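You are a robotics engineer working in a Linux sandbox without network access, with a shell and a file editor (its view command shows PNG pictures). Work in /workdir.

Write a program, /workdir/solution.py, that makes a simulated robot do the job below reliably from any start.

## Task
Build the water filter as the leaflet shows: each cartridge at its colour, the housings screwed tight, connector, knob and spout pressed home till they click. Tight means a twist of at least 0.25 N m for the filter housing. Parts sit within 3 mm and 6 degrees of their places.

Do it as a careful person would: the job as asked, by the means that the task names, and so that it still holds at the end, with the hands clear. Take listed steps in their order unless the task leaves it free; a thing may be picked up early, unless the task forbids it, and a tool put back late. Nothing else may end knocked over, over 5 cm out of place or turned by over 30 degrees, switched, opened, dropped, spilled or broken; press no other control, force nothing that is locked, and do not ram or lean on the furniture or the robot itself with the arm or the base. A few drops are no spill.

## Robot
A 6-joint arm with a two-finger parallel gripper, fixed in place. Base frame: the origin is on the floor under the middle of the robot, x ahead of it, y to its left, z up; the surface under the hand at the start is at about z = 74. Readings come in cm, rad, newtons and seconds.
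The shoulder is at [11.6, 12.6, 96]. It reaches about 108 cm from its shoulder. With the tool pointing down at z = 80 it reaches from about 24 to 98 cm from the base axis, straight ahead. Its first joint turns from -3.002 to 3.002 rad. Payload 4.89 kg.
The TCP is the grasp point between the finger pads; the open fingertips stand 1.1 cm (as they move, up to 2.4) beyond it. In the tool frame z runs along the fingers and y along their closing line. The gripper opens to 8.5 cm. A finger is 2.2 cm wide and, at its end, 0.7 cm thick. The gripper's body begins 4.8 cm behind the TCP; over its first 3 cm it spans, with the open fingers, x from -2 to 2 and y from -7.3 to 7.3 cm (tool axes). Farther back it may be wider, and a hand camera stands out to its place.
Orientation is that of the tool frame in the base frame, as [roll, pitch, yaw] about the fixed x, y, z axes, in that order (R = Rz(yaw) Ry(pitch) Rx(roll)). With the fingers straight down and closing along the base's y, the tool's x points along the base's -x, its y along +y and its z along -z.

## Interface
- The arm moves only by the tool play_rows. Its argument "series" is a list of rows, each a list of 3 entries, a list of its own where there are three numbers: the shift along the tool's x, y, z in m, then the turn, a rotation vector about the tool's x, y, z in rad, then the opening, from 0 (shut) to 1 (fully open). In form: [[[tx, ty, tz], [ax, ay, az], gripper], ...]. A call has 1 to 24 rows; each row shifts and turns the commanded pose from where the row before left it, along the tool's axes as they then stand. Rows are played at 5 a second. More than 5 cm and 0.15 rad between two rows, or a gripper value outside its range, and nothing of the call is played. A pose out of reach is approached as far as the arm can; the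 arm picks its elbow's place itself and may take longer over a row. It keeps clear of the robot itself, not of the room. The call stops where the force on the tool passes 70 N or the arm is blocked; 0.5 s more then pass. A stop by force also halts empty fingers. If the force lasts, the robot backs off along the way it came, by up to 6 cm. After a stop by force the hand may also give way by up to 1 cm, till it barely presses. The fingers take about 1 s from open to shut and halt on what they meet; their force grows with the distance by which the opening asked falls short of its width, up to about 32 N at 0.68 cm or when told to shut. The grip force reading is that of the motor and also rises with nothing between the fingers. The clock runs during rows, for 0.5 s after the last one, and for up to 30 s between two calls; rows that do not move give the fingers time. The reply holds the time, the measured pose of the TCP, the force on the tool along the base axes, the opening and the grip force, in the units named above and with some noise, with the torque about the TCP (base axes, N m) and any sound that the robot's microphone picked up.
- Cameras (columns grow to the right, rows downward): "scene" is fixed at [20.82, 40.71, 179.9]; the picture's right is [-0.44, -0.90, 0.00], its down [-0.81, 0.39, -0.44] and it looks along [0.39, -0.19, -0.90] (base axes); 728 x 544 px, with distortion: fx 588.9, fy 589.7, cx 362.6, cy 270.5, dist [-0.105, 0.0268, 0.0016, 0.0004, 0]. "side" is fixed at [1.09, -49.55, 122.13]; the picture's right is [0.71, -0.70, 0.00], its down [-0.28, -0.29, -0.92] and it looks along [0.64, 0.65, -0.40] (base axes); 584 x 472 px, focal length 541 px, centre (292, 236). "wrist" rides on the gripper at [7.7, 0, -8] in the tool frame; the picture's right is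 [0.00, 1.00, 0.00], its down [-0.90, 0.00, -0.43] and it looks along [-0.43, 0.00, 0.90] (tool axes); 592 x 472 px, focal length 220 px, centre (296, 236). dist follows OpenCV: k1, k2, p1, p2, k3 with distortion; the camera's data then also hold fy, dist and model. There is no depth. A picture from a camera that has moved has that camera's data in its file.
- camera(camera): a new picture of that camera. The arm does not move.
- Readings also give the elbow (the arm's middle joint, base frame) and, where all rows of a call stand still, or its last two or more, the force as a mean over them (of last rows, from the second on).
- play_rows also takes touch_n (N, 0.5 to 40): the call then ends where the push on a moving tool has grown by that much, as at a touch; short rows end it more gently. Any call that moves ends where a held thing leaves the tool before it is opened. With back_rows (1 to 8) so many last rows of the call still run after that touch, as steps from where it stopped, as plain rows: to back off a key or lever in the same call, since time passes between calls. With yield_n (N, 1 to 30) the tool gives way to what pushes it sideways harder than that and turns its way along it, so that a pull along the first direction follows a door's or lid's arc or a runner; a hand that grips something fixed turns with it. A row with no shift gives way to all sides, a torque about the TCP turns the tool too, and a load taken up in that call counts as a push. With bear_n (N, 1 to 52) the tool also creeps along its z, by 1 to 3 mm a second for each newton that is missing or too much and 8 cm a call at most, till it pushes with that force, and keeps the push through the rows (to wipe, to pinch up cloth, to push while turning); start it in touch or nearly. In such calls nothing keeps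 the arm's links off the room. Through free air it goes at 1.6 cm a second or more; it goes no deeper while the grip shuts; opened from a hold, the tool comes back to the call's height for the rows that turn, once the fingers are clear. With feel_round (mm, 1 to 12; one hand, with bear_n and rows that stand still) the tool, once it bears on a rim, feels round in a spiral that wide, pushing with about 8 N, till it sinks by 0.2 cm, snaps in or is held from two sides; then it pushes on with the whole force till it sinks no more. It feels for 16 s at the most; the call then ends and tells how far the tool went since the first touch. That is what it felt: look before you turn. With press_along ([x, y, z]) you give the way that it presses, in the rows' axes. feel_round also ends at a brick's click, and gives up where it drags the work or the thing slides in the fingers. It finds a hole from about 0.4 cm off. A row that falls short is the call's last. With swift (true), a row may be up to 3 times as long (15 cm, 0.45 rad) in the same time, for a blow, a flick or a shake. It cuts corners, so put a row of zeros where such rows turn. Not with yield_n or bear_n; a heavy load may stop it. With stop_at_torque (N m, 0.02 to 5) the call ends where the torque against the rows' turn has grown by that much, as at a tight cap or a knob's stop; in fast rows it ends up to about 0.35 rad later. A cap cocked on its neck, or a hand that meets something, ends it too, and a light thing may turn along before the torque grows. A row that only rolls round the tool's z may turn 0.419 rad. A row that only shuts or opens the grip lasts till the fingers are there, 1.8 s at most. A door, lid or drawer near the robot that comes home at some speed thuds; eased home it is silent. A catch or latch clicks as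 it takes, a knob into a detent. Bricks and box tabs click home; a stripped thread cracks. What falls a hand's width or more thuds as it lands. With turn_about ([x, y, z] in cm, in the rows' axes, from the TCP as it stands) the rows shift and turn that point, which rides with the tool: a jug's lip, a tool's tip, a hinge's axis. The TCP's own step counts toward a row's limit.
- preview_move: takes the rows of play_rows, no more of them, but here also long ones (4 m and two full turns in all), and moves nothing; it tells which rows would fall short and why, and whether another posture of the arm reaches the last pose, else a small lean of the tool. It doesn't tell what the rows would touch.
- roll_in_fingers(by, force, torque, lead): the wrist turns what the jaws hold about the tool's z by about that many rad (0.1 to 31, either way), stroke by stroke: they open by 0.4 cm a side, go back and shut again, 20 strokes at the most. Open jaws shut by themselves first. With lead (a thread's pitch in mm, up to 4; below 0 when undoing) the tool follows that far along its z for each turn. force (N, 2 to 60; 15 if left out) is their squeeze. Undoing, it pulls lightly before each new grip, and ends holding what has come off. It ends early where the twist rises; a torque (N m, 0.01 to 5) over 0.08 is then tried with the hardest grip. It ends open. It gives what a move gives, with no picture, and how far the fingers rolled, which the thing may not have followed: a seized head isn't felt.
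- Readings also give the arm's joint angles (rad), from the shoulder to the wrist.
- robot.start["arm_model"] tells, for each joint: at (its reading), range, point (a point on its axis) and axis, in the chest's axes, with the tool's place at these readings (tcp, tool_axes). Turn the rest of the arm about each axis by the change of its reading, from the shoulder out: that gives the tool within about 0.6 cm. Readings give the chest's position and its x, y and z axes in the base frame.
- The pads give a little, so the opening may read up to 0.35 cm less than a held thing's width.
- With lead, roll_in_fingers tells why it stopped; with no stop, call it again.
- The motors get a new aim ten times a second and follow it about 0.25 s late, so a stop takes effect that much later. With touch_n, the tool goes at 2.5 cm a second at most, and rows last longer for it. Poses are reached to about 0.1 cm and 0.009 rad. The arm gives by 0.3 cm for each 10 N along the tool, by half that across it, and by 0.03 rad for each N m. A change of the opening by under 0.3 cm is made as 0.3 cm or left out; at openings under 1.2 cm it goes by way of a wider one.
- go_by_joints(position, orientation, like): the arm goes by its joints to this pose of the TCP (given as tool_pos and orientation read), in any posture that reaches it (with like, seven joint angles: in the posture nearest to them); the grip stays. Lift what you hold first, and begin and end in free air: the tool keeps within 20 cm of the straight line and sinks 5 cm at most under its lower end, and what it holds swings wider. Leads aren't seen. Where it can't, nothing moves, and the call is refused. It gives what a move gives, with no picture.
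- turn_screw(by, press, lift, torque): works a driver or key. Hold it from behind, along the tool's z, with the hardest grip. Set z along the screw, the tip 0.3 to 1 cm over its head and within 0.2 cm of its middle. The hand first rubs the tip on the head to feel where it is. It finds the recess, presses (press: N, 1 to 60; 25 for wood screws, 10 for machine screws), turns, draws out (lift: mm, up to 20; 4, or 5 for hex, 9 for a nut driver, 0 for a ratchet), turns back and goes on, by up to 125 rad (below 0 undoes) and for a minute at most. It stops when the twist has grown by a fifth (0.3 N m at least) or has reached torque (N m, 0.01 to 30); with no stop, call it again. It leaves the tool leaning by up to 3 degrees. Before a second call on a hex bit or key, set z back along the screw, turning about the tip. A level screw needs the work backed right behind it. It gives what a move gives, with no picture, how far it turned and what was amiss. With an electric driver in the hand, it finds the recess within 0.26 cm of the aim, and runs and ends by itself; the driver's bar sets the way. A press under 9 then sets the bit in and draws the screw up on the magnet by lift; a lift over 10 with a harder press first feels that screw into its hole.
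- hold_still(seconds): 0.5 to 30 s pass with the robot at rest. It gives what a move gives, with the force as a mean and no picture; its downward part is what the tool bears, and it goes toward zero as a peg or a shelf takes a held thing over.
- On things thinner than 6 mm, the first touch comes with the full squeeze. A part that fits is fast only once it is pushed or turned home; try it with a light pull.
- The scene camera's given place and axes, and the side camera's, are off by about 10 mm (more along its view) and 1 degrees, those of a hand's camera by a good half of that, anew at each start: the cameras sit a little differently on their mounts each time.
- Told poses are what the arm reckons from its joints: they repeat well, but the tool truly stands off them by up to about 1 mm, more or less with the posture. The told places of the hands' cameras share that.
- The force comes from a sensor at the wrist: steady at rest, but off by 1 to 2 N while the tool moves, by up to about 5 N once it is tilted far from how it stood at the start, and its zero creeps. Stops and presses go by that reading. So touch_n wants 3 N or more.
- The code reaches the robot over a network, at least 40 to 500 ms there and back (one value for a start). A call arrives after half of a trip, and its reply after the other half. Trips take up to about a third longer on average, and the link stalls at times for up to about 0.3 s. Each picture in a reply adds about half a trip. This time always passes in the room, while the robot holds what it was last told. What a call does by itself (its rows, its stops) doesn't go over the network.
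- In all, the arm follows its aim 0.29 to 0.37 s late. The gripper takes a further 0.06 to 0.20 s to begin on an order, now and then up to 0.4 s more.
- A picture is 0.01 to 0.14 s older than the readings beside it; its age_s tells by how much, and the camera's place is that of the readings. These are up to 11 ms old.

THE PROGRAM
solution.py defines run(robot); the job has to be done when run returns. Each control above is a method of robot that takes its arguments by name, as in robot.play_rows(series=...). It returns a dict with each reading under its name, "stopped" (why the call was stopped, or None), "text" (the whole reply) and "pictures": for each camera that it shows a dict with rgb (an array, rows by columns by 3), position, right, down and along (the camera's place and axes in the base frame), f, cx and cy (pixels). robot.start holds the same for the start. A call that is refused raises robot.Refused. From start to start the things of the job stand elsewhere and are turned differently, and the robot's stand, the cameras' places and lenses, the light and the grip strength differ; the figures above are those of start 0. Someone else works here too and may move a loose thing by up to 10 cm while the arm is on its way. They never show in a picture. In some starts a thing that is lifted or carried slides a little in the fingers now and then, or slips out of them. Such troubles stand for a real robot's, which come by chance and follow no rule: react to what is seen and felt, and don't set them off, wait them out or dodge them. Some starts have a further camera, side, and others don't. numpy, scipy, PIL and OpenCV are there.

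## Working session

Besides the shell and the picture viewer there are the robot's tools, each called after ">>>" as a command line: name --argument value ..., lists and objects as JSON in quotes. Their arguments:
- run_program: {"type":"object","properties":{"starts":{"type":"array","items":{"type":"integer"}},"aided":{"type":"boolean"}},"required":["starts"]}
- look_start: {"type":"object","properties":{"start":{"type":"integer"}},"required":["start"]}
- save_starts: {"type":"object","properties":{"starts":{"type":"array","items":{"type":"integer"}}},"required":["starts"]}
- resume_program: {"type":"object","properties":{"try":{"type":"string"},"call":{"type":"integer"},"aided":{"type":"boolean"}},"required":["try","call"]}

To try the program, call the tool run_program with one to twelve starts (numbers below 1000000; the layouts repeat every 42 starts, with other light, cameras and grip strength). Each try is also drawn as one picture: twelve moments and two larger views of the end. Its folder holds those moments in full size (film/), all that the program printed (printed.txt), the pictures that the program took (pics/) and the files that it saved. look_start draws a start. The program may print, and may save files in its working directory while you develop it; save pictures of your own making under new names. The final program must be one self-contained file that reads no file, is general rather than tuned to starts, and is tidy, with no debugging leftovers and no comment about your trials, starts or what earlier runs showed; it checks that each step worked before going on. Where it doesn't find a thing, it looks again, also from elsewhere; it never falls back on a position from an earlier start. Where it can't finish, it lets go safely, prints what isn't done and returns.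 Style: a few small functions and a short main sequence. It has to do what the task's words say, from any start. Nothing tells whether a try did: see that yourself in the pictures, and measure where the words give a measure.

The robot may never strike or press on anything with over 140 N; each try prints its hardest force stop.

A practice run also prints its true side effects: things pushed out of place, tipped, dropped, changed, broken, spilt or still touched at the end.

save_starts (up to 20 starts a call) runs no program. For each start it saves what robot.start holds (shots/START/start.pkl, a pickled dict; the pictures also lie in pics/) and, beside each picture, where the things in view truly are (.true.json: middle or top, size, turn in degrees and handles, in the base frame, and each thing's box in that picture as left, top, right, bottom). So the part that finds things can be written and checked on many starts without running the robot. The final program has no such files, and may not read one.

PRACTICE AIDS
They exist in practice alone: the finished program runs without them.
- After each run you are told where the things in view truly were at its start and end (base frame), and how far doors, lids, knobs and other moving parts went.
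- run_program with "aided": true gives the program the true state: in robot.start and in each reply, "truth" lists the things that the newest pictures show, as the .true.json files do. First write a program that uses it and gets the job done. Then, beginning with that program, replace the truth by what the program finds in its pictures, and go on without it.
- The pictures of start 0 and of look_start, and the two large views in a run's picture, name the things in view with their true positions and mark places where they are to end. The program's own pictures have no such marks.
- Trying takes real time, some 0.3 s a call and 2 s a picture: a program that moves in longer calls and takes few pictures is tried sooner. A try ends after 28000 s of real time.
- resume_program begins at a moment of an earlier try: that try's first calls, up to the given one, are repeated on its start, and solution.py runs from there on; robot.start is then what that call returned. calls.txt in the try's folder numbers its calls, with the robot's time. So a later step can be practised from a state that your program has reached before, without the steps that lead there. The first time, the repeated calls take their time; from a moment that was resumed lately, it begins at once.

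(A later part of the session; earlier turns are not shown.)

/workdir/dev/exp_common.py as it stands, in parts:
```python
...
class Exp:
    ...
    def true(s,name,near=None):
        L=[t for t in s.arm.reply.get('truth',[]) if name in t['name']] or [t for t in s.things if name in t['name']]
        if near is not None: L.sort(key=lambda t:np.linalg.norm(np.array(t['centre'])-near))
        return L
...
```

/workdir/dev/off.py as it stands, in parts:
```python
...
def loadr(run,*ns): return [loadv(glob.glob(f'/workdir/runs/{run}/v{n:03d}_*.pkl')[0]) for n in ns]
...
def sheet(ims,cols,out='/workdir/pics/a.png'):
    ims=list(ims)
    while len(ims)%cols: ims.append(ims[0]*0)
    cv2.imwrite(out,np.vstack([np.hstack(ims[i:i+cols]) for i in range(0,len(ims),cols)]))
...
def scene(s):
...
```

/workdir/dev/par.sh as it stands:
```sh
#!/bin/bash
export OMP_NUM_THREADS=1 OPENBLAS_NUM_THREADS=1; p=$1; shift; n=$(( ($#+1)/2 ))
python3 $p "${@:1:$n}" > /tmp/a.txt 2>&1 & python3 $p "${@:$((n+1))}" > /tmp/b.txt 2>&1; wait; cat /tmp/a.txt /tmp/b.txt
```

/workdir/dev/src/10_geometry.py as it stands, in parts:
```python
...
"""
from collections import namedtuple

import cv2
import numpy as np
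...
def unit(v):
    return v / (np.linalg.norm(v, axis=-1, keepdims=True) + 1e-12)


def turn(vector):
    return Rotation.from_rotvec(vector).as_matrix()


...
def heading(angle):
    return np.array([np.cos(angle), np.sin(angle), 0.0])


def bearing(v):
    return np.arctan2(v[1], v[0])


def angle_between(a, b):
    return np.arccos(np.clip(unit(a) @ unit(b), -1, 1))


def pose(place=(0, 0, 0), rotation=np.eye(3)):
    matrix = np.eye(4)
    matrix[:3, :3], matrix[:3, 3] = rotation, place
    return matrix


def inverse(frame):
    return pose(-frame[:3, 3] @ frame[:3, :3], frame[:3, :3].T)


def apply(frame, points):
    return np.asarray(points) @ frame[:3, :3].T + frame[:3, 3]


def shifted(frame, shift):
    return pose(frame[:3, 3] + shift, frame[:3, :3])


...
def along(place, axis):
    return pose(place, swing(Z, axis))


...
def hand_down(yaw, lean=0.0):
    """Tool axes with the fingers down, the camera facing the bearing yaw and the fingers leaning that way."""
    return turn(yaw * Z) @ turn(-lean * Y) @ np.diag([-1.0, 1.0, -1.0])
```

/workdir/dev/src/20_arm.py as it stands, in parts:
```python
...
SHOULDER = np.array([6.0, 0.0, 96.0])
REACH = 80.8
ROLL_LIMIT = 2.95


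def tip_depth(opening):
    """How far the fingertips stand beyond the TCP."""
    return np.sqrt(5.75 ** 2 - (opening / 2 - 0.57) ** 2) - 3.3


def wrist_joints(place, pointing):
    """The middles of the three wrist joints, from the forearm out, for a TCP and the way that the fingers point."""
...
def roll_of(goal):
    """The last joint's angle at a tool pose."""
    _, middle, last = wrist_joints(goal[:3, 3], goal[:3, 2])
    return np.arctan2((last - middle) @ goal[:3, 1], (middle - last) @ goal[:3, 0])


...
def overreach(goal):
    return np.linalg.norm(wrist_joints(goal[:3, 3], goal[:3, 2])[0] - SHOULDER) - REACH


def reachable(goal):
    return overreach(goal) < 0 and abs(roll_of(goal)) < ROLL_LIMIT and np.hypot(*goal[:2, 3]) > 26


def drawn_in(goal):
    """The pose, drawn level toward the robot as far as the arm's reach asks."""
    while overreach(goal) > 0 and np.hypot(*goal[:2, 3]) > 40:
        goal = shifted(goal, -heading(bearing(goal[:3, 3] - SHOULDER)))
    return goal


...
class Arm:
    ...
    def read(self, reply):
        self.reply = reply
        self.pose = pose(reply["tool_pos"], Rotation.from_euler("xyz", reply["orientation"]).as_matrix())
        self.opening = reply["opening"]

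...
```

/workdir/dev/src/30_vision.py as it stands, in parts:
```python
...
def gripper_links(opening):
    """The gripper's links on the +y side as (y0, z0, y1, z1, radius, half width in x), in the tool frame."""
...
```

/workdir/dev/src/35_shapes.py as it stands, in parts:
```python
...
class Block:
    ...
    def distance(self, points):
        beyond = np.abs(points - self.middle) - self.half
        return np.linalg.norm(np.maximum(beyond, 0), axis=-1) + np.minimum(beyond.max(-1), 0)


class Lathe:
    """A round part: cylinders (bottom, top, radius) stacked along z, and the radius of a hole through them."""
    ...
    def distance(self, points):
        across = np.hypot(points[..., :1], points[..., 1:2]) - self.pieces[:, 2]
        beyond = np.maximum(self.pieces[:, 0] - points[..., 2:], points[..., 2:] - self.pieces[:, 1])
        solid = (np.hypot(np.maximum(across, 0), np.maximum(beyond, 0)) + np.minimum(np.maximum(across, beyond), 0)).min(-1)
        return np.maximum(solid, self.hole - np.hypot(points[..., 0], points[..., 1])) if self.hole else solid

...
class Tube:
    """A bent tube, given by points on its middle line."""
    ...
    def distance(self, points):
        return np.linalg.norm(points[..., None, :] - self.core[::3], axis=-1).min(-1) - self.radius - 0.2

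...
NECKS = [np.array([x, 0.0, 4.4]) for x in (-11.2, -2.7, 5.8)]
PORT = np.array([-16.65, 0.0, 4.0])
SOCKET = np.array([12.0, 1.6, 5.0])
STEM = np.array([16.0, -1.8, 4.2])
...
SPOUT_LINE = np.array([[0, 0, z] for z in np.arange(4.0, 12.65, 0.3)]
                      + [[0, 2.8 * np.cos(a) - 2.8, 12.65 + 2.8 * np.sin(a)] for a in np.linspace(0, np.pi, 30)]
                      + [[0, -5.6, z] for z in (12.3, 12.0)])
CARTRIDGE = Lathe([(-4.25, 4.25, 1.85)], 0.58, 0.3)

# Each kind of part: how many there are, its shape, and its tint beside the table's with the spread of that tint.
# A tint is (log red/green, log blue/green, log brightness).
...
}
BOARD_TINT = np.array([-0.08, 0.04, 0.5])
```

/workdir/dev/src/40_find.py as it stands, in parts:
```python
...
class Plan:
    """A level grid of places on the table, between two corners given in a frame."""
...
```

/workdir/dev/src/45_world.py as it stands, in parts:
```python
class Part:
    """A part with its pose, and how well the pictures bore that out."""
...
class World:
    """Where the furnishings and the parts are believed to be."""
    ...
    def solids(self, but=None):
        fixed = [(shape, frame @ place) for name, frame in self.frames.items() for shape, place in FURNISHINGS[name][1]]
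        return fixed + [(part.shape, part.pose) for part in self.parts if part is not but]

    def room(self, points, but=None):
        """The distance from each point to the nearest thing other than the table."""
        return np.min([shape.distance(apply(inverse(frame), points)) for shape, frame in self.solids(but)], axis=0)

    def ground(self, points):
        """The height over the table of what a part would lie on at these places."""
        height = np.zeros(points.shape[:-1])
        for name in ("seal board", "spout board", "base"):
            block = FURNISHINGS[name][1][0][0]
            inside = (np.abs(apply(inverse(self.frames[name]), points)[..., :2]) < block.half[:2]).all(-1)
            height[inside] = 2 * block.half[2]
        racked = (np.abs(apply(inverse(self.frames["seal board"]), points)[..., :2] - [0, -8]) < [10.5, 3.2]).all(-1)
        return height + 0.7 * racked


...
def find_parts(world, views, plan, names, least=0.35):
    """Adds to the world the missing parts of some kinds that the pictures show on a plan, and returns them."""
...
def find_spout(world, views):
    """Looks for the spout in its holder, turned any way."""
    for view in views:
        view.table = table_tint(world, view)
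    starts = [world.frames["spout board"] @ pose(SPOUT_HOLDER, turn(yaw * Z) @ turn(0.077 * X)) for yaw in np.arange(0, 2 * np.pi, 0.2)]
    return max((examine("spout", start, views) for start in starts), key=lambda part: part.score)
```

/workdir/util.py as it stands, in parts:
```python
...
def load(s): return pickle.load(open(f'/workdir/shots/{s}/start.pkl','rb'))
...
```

View /workdir/pics/a.png

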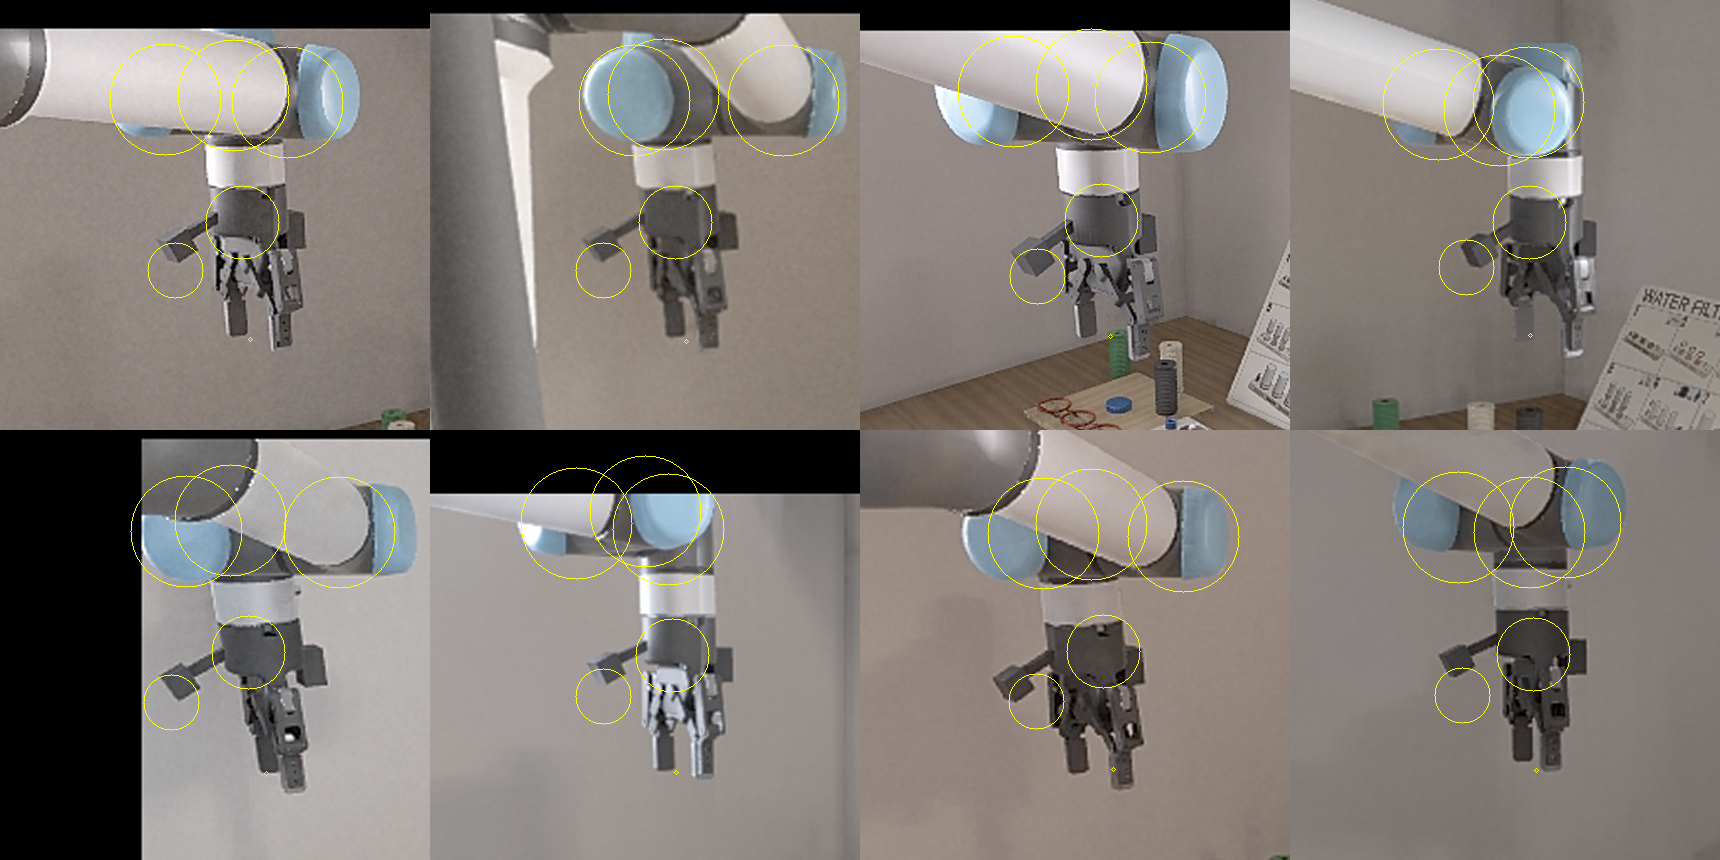

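```bash
cd /workdir/dev && python3 - <<'E'
s=open('src/20_arm.py').read()
a=s.index('def reachable'); b=s.index('def drawn_in')
s=s[:a]+'''def arm_balls(tool):
    """Balls (x, y, z, radius) that cover the hand's body and camera, the wrist and the forearm, in that order."""
    first, middle, last = wrist_joints(tool[:3, 3], tool[:3, 2])
    span = np.linalg.norm(first - SHOULDER)
    way, part = (first - SHOULDER) / span, (42.5 ** 2 - 39.2 ** 2 + span ** 2) / (2 * span)
    elbow = SHOULDER + part * way + np.sqrt(max(42.5 ** 2 - part ** 2, 0)) * unit(Z - way[2] * way)
    links = [last, 1.3 * last - 0.3 * middle, middle, 1.2 * middle - 0.2 * first, (middle + first) / 2, *np.linspace(first, elbow, 8)]
    return np.vstack([np.c_[apply(tool, HAND_BALLS[:, :3]), HAND_BALLS[:, 3]], np.c_[links, np.full(len(links), 5.5)]])


def reachable(goal):
    if overreach(goal) > 0 or abs(roll_of(goal)) > ROLL_LIMIT:
        return False
    balls = arm_balls(goal)
    hand, forearm = balls[:len(HAND_BALLS)], balls[-8:]
    apart = np.linalg.norm(hand[:, None, :3] - forearm[:, :3], axis=2) - hand[:, 3:] - forearm[:, 3]
    return apart.min() > 0.5 and (np.hypot(*(balls[:-7] - [*SHOULDER, 0])[:, :2].T) - balls[:-7, 3]).min() > 12


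'''+s[b:]
s=s.replace('ROLL_LIMIT = 2.95\n','''ROLL_LIMIT = 2.95
HAND_BALLS = np.array([[8.3, 0, -9.7, 2.6], [5.3, 0, -12, 1.6], [-5, 0, -11.3, 2.5]] + [[0, 0, z, 4.1] for z in (-12.5, -15, -18, -21)])
''')
open('src/20_arm.py','w').write(s)

s=open('src/45_world.py').read()
a=s.index('    def room('); b=s.index('    def ground')
s=s[:a]+'''    def room(self, points, but=None):
        """The distance from each point to the nearest thing other than the table, up to 5 cm."""
        low, high = points.reshape(-1, 3).min(0), points.reshape(-1, 3).max(0)
        room = np.full(points.shape[:-1], 5.0)
        for shape, frame in self.solids(but):
            back = inverse(frame)
            if shape.distance(apply(back, (low + high) / 2)) < np.linalg.norm(high - low) / 2 + 5:
                room = np.minimum(room, shape.distance(apply(back, points)))
        return room

    def clearance(self, points, but=None):
        return np.minimum(self.room(points, but), points[..., 2] - self.frames["base"][2, 3])

'''+s[b:]
open('src/45_world.py','w').write(s)

s=open('src/35_shapes.py').read()
a=s.index('# Each kind of part'); b=s.index('BOARD_TINT')
s=s[:a]+'''# Each kind of part: how many there are, its shape, the width that the jaws take, the stretch of its axis where they
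# take it, and its tint beside the table's with the spread of that tint: (log red/green, log blue/green, log brightness).
Kind = namedtuple("Kind", "count shape width stretch tint spread")
KINDS = {
    "housing": Kind(3, HOUSING, 5.3, (1.2, 4.6), (-0.30, 0.29, 0.3), (0.08, 0.07, 0.45)),
    "sediment cartridge": Kind(1, CARTRIDGE, 3.7, (0.8, 4.2), (-0.15, 0.12, 0.45), (0.04, 0.04, 0.4)),
    "carbon cartridge": Kind(1, CARTRIDGE, 3.7, (0.8, 4.2), (-0.19, 0.29, -0.8), (0.06, 0.06, 0.35)),
    "mineral cartridge": Kind(1, CARTRIDGE, 3.7, (0.8, 4.2), (-0.72, -0.15, -0.2), (0.17, 0.1, 0.5)),
    "cap": Kind(3, CAP, 4.38, (-0.55, 0.45), (-0.69, 0.77, -0.2), (0.17, 0.17, 0.5)),
    "seal": Kind(3, SEAL, 0.6, (-0.2, 0.2), (0.52, 0.06, -0.35), (0.2, 0.1, 0.5)),
    "knob": Kind(1, KNOB, 2.64, (-0.85, 0.7), (-0.22, 0.30, -0.47), (0.06, 0.06, 0.4)),
    "connector": Kind(1, CONNECTOR, 1.84, (-0.8, 0.32), (-0.62, 0.72, 0.0), (0.17, 0.17, 0.5)),
    "collar": Kind(1, COLLAR, 3.3, (-0.6, 0.05), (-0.17, 0.23, 0.1), (0.07, 0.07, 0.6)),
    "spout": Kind(1, SPOUT, 1.16, (11.2, 14.0), (-0.17, 0.23, 0.1), (0.12, 0.12, 0.8)),
}
'''+s[b:]
s=s.replace('''CARTRIDGE = Lathe([(-4.25, 4.25, 1.85)], 0.58, 0.3)
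''','''SPOUT = Tube(SPOUT_LINE, 0.58)
HOUSING = Lathe([(-4.9, -3.3, 2.82), (-3.3, 4.75, 2.65)], spacing=0.35)
CARTRIDGE = Lathe([(-4.25, 4.25, 1.85)], hole=0.58, spacing=0.3)
CAP = Lathe([(-0.6, 0.45, 2.19)])
SEAL = Lathe([(-0.2, 0.2, 2.75)], hole=2.35)
KNOB = Lathe([(-0.9, 0.8, 1.32)], spacing=0.2)
CONNECTOR = Lathe([(-1.95, -0.83, 0.5), (0.35, 1.92, 0.49), (-0.83, 0.35, 0.92)], spacing=0.15)
COLLAR = Lathe([(-0.6, 0.0, 1.68), (0.0, 0.6, 1.41)], hole=0.94, spacing=0.2)
''')
s=s.replace("self.core[::3], axis=-1).min(-1) - self.radius - 0.2","self.core[::2], axis=-1).min(-1) - self.radius - 0.05")
s+='''
# The leaflet's steps in their order: the part, where its origin ends on the base, how far above that it enters,
# and the push that sends it home.
Step = namedtuple("Step", "name home lead push")
STEPS = ([Step("seal", neck - 1.4 * Z, 1.6, 0) for neck in NECKS]
         + [Step(f"{filling} cartridge", neck + 2.65 * Z, 2.4, 0) for filling, neck in zip(("sediment", "carbon", "mineral"), NECKS)]
         + [Step("cap", neck + 6.6 * Z, 0.9, 0) for neck in NECKS]
         + [Step("housing", neck + 4.6 * Z, 7.5, 0) for neck in NECKS]
         + [Step("knob", STEM - 0.3 * Z, 1.2, 25), Step("connector", PORT + 0.83 * Z, 1.12, 25),
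            Step("collar", SOCKET - 1.6 * Z, 2.2, 0), Step("spout", SOCKET - 2.25 * Z, 2.25, 22)])
'''
open('src/35_shapes.py','w').write(s)

open('src/50_plan.py','w').write('''

# ---------------------------------------------------------------- planning grips and ways

HOVER = 6.0
TURNS = np.arange(24) * np.pi / 12
Grasp = namedtuple("Grasp", "cost part tool grip gap goal")


def finger_points(opening):
    """Points on the fingers and the palm, in the tool frame."""
    points = [[x, y, -4.8] for x in (-2, 0, 2) for y in (0, 1, 2)] + [3.9 * heading(a) - 8.3 * Z for a in np.linspace(0, np.pi, 7)]
    for y0, z0, y1, z1, radius, width in gripper_links(opening):
        way = unit(np.array([0, y1 - y0, z1 - z0])) * radius
        middles = np.linspace([0, y0, z0] - way, [0, y1, z1], 6 if width < 1.2 else 4)
        points += [middle + side * np.cross(X, way) + x * X for middle in middles for side in (1, -1)
                   for x in np.linspace(-width, width, 5 if width < 1.2 else 3)]
    return np.vstack([points, np.array(points) * [1, -1, 1]])


def grips(name, slant):
    """Poses of a part in the tool frame, with its axis slanted against the fingers, and how insecure each is."""
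    kind, rotation = KINDS[name], hand_down(0, slant).T
    stretch, found = np.linspace(*kind.stretch, 40), []
    for side, across, depth in product((-2.55, 2.55) if name == "seal" else (0,), (0, -0.4, 0.4, -0.75, 0.75),
                                       (0.05, 0.17, 0.3, 0.45, 0.65, 0.9, 1.25, 1.65)):
        grip = pose([across, side, tip_depth(kind.width) - depth] - stretch.mean() * rotation[:, 2], rotation)
        on_pad = apply(grip, np.outer(stretch, Z))
        share = np.mean((np.abs(on_pad[:, 0]) < 1.05) & (on_pad[:, 2] < tip_depth(kind.width)))
        if share > 0.5 and not (name == "seal" and (across or abs(depth - 0.17) > 0.01)):
            found.append((grip, 5 * (1 - share) + 1.5 * across ** 2 + 0.2 * depth))
    return np.array([grip for grip, _ in found]), np.array([cost for _, cost in found])


def body_clearance(world, tool, but=None):
    balls = arm_balls(tool)
    return (world.clearance(balls[:, :3], but, 10) - balls[:, 3]).min()


def stance_costs(world, part, frame, holds, gap, turns=TURNS):
    """For each turn about the part's axis and each grip: how awkward the hand stands when the part is at the frame."""
    width, backs = KINDS[part.name].width, np.linalg.inv(holds)
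    fingers = np.vstack([finger_points(width), finger_points(width + gap)])
    fingers = np.einsum("kij,nj->kni", backs[:, :3, :3], fingers) + backs[:, None, :3, 3]
    opened = fingers[:, fingers.shape[1] // 2:]
    fits = part.shape.distance(opened).min(1) > 0.1
    costs = np.full((len(turns), len(holds)), np.inf)
    for row, angle in zip(costs, turns):
        turned = frame @ pose(rotation=turn(angle * Z))
        tool = turned @ backs[len(backs) // 2]
        lean, above = angle_between(tool[:3, 2], -Z), shifted(tool, HOVER * Z)
        if lean > 1.0 or not reachable(tool) or not reachable(shifted(above, 0.8 * heading(bearing(tool[:3, 3])))):
            continue
        body = min(body_clearance(world, tool, part), body_clearance(world, above, part))
        if body > 0.8:
            points = apply(turned, fingers)
            usable = fits & (world.clearance(points, part).min(1) > 0.11)
            if usable.any():
                spare = np.min([world.room(points[usable] + rise * Z, part).min(1) for rise in (0.8, 3.5)], axis=0)
                row[usable] = (np.where(spare > 0.11, 8 * np.maximum(0.9 - spare, 0) ** 2, np.inf) + 0.5 * max(3 - body, 0)
                               + 3 * lean ** 2 + 0.12 * roll_of(tool) ** 2)
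    return costs


def bench(world, but):
    """A roomy place on the table in front of the base."""
    spots = apply(world.frames["base"], [[x, y, 0] for x in range(-20, 25, 4) for y in (-13, -17, -21)])
    room = world.room(spots + 2 * Z, but, 14)
    return spots[np.argmax(room - 0.25 * np.maximum(46 - np.hypot(*spots[:, :2].T), 0) - 0.02 * np.linalg.norm(spots - but.place, axis=1))]


def seat_of(world, step):
    """Where the hand lets go of a step's part. A seal falls the last bit, as one finger stays over the neck."""
    return world.frames["base"] @ pose(step.home + (step.lead + 0.2) * Z * (step.name == "seal"))


def ways_on(world, part, step):
    """The (cost, slant, goal) of taking a part to its seat, or else of setting it on the bench in a handier way."""
    spot, sideways = bench(world, part), world.frames["base"][:3, 0]
    widest = {"housing": 0, "seal": 0, "connector": 0.9, "spout": 0.9}.get(part.name, 0.2 if part.shape is CARTRIDGE else 0.65)
    ways = []
    for slant in np.radians([sign * degrees for degrees in (0, 10, 20, 28, 35, 42, 50, 57, 70, 90, 110, 125) for sign in (1, -1)][1:]):
        if abs(slant) <= widest:
            ways.append((2 * abs(slant), slant, seat_of(world, step)))
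        if abs(slant) < 1 and part.shape not in (CONNECTOR, SPOUT):
            ways.append((10, slant, pose(spot - part.shape.bottom * Z)))
        if abs(slant) > 0.7 and part.shape not in (SEAL, SPOUT):
            ways += [(17, slant, along(spot + part.shape.radius * Z, sign * sideways)) for sign in (1, -1)]
    return sorted(ways, key=lambda way: way[0])


def plan_grasp(world, part, step):
    """The best way to take hold of a part, with the pose that it is to be brought to."""
    flip = pose(rotation=turn(np.pi * X))
    frames = [part.pose, part.pose @ flip] if part.shape in (CARTRIDGE, SEAL) else [part.pose]
    turns = np.array([0, np.pi]) + np.pi / 2 if part.shape is SPOUT else TURNS
    best, picks = Grasp(np.inf, part, None, None, None, None), {}
    for cost, slant, goal in ways_on(world, part, step):
        holds, insecurity = grips(part.name, slant)
        for (gap, narrowness), (index, frame) in product(((1.5, 0), (0.8, 2)), enumerate(frames)):
            if len(holds) and cost + narrowness + insecurity.min() < best.cost:
                if (slant, gap, index) not in picks:
                    picks[slant, gap, index] = stance_costs(world, part, frame, holds, gap, turns)
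                pick = picks[slant, gap, index] + cost + narrowness + insecurity
                if pick.min() < best.cost:
                    total = pick + stance_costs(world, part, goal, holds, 0.8, turns).min(0)
                    row, column = np.unravel_index(total.argmin(), total.shape)
                    if total.min() < best.cost:
                        turned = frame @ pose(rotation=turn(turns[row] * Z))
                        best = Grasp(total.min(), part, turned @ inverse(holds[column]), holds[column], gap, goal)
    return best
''')
s=open('src/45_world.py').read()
s=s.replace('''def room(self, points, but=None):
        """The distance from each point to the nearest thing other than the table, up to 5 cm."""''','''def room(self, points, but=None, most=1.5):
        """The distance from each point to the nearest thing other than the table."""''').replace('points.shape[:-1], 5.0)','points.shape[:-1], float(most))').replace('/ 2 + 5:','/ 2 + most:')
s=s.replace('''def clearance(self, points, but=None):
        return np.minimum(self.room(points, but),''','''def clearance(self, points, but=None, most=1.5):
        return np.minimum(self.room(points, but, most),''')
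open('src/45_world.py','w').write(s)
s=open('src/10_geometry.py').read().replace('from collections import namedtuple\n','from collections import namedtuple\nfrom itertools import product\n'); open('src/10_geometry.py','w').write(s)
E
cat > m16.py <<'E'
from off import *
import time
names=[n for n in KINDS if n!='spout']
def fullworld(s):
    f=f'/tmp/p{s}.pkl'; V,G,w=None,None,None
    if os.path.exists(f):
        w=World(); w.frames,P=pickle.load(open(f,'rb')); w.parts=[Part(*p) for p in P]; return w
    V,G,w=scene(s); plan=Plan(w.frames['base'],(-64,-36),(54,40),.4)
    find_parts(w,V,plan,names); w.parts.append(find_spout(w,V))
    pickle.dump((w.frames,[(p.name,p.pose,p.score) for p in w.parts]),open(f,'wb')); return w
if __name__=='__main__':
  for s in map(int,sys.argv[1:]):
    w=fullworld(s); t=time.time(); out=[]
    for st in STEPS:
        if st.name=='spout': continue
        for k in range(4):
            gs=[plan_grasp(w,p,st) for p in w.parts if p.name==st.name and not p.fitted]; g=min(gs,key=lambda g:g.cost)
            if g.tool is None: out.append(st.name+' IMPOSSIBLE'); g.part.fitted=True; break
            done=np.linalg.norm(g.goal[:3,3]-seat_of(w,st)[:3,3])<.01
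            sl=np.degrees(np.arctan2(g.grip[0,2],-g.grip[2,2])); ln=np.degrees(angle_between(g.tool[:3,2],-Z))
            if not done or g.cost>4: out.append(f"{st.name[:4]}:{'seat' if done else 'up' if g.goal[2,2]>.5 else 'lie'} c{g.cost:.0f} b{sl:.0f} l{ln:.0f}{'n' if g.gap<1 else ''}")
            g.part.pose=g.goal
            if done: g.part.pose=w.frames['base']@pose(st.home-.9*Z*(st.name=='housing')); g.part.fitted=True; break
    print(s,round(time.time()-t),' | '.join(out),flush=True)
E
./par.sh m16.py $(seq 126 137)
```

```text
126 73 carb:up c15 b-50 l40 | mine:up c15 b-50 l40 | conn:lie c17 b-90 l2 | conn:seat c8 b-42 l48 | coll:seat c7 b-10 l1
127 85 carb:lie c21 b-90 l26 | carb:up c15 b-42 l48 | mine:up c11 b-20 l20 | hous:up c15 b-42 l50 | hous:up c16 b57 l35 | conn:lie c18 b90 l19 | conn:seat c8 b-35 l55 | coll:seat c5 b0 l32
128 74 carb:up c19 b-50 l40n | hous:up c16 b-57 l36 | conn:lie c17 b90 l5 | conn:seat c8 b-35 l55
129 83 mine:up c16 b-42 l49 | conn:lie c18 b-90 l19 | conn:seat c8 b-42 l48
130 61 sedi:up c18 b50 l45 | mine:up c11 b-20 l20 | conn:lie c18 b-90 l19 | conn:seat c8 b-42 l48
131 83 seal IMPOSSIBLE | mine:up c11 b-20 l20 | hous:up c15 b50 l42 | conn:seat c10 b-42 l52
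132 88 seal IMPOSSIBLE | cap:seat c4 b10 l8 | hous:up c16 b-50 l42 | hous:up c17 b-57 l39 | hous:lie c19 b-90 l6 | hous:up c14 b-35 l55 | conn:lie c17 b-90 l6 | conn:seat c8 b-42 l48 | coll:seat c5 b0 l25
133 97 seal IMPOSSIBLE | mine:up c11 b-20 l20 | hous:lie c20 b-90 l4 | hous:up c14 b-35 l55 | conn:lie c17 b90 l15 | conn:seat c9 b-35 l56
134 59 cap:seat c5 b10 l10 | hous:lie c19 b-90 l6 | hous:up c14 b-35 l55 | conn:seat c11 b-50 l44
135 65 hous:up c15 b50 l34 | hous:lie c20 b90 l23 | hous:up c14 b-35 l55 | conn:lie c18 b90 l13 | conn:seat c9 b-42 l48
136 68 cap:seat c6 b-28 l29 | hous:up c15 b-50 l43 | hous:up c15 b-42 l50 | conn:lie c17 b-90 l4 | conn:seat c8 b-35 l55 | coll:seat c5 b-10 l26
137 65 hous:up c15 b50 l41 | hous:up c17 b-50 l41 | conn:seat c9 b-42 l51
```

```bash
cd /workdir/dev && cat > m17.py <<'E'
from off import *
import json
out=[]
for s in range(42):
    T={}
    for f in glob.glob(f'/workdir/shots/{s}/pics/*.true.json'):
        for t in json.load(open(f))['things']: T[tuple(t['centre'])]=t
    c=max((np.array(t['centre']) for t in T.values() if 'seal' in t['name']),key=lambda c:np.hypot(c[0]-6,c[1]))
    b=bearing(c-SHOULDER); need=[]
    for off in (0,2.55):
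        need.append(next(l for l in range(0,50) if overreach(pose(c-off*heading(b)+np.array([0,0,8.2])-2.3*np.sin(np.radians(l))*heading(b),hand_down(b,np.radians(l))))<0))
    if need[0]: out.append((s,round(np.hypot(c[0]-6,c[1]),1),need))
print(out)
V=loadr('010_start31',6,7,8,9,10,11)
sheet([cv2.resize((255*(v.rgb/255.)**.7).astype('u1')[130:330,196:396,::-1],(520,520),interpolation=cv2.INTER_CUBIC) for v in V],3)
E
python3 m17.py
```

```text
[]
```

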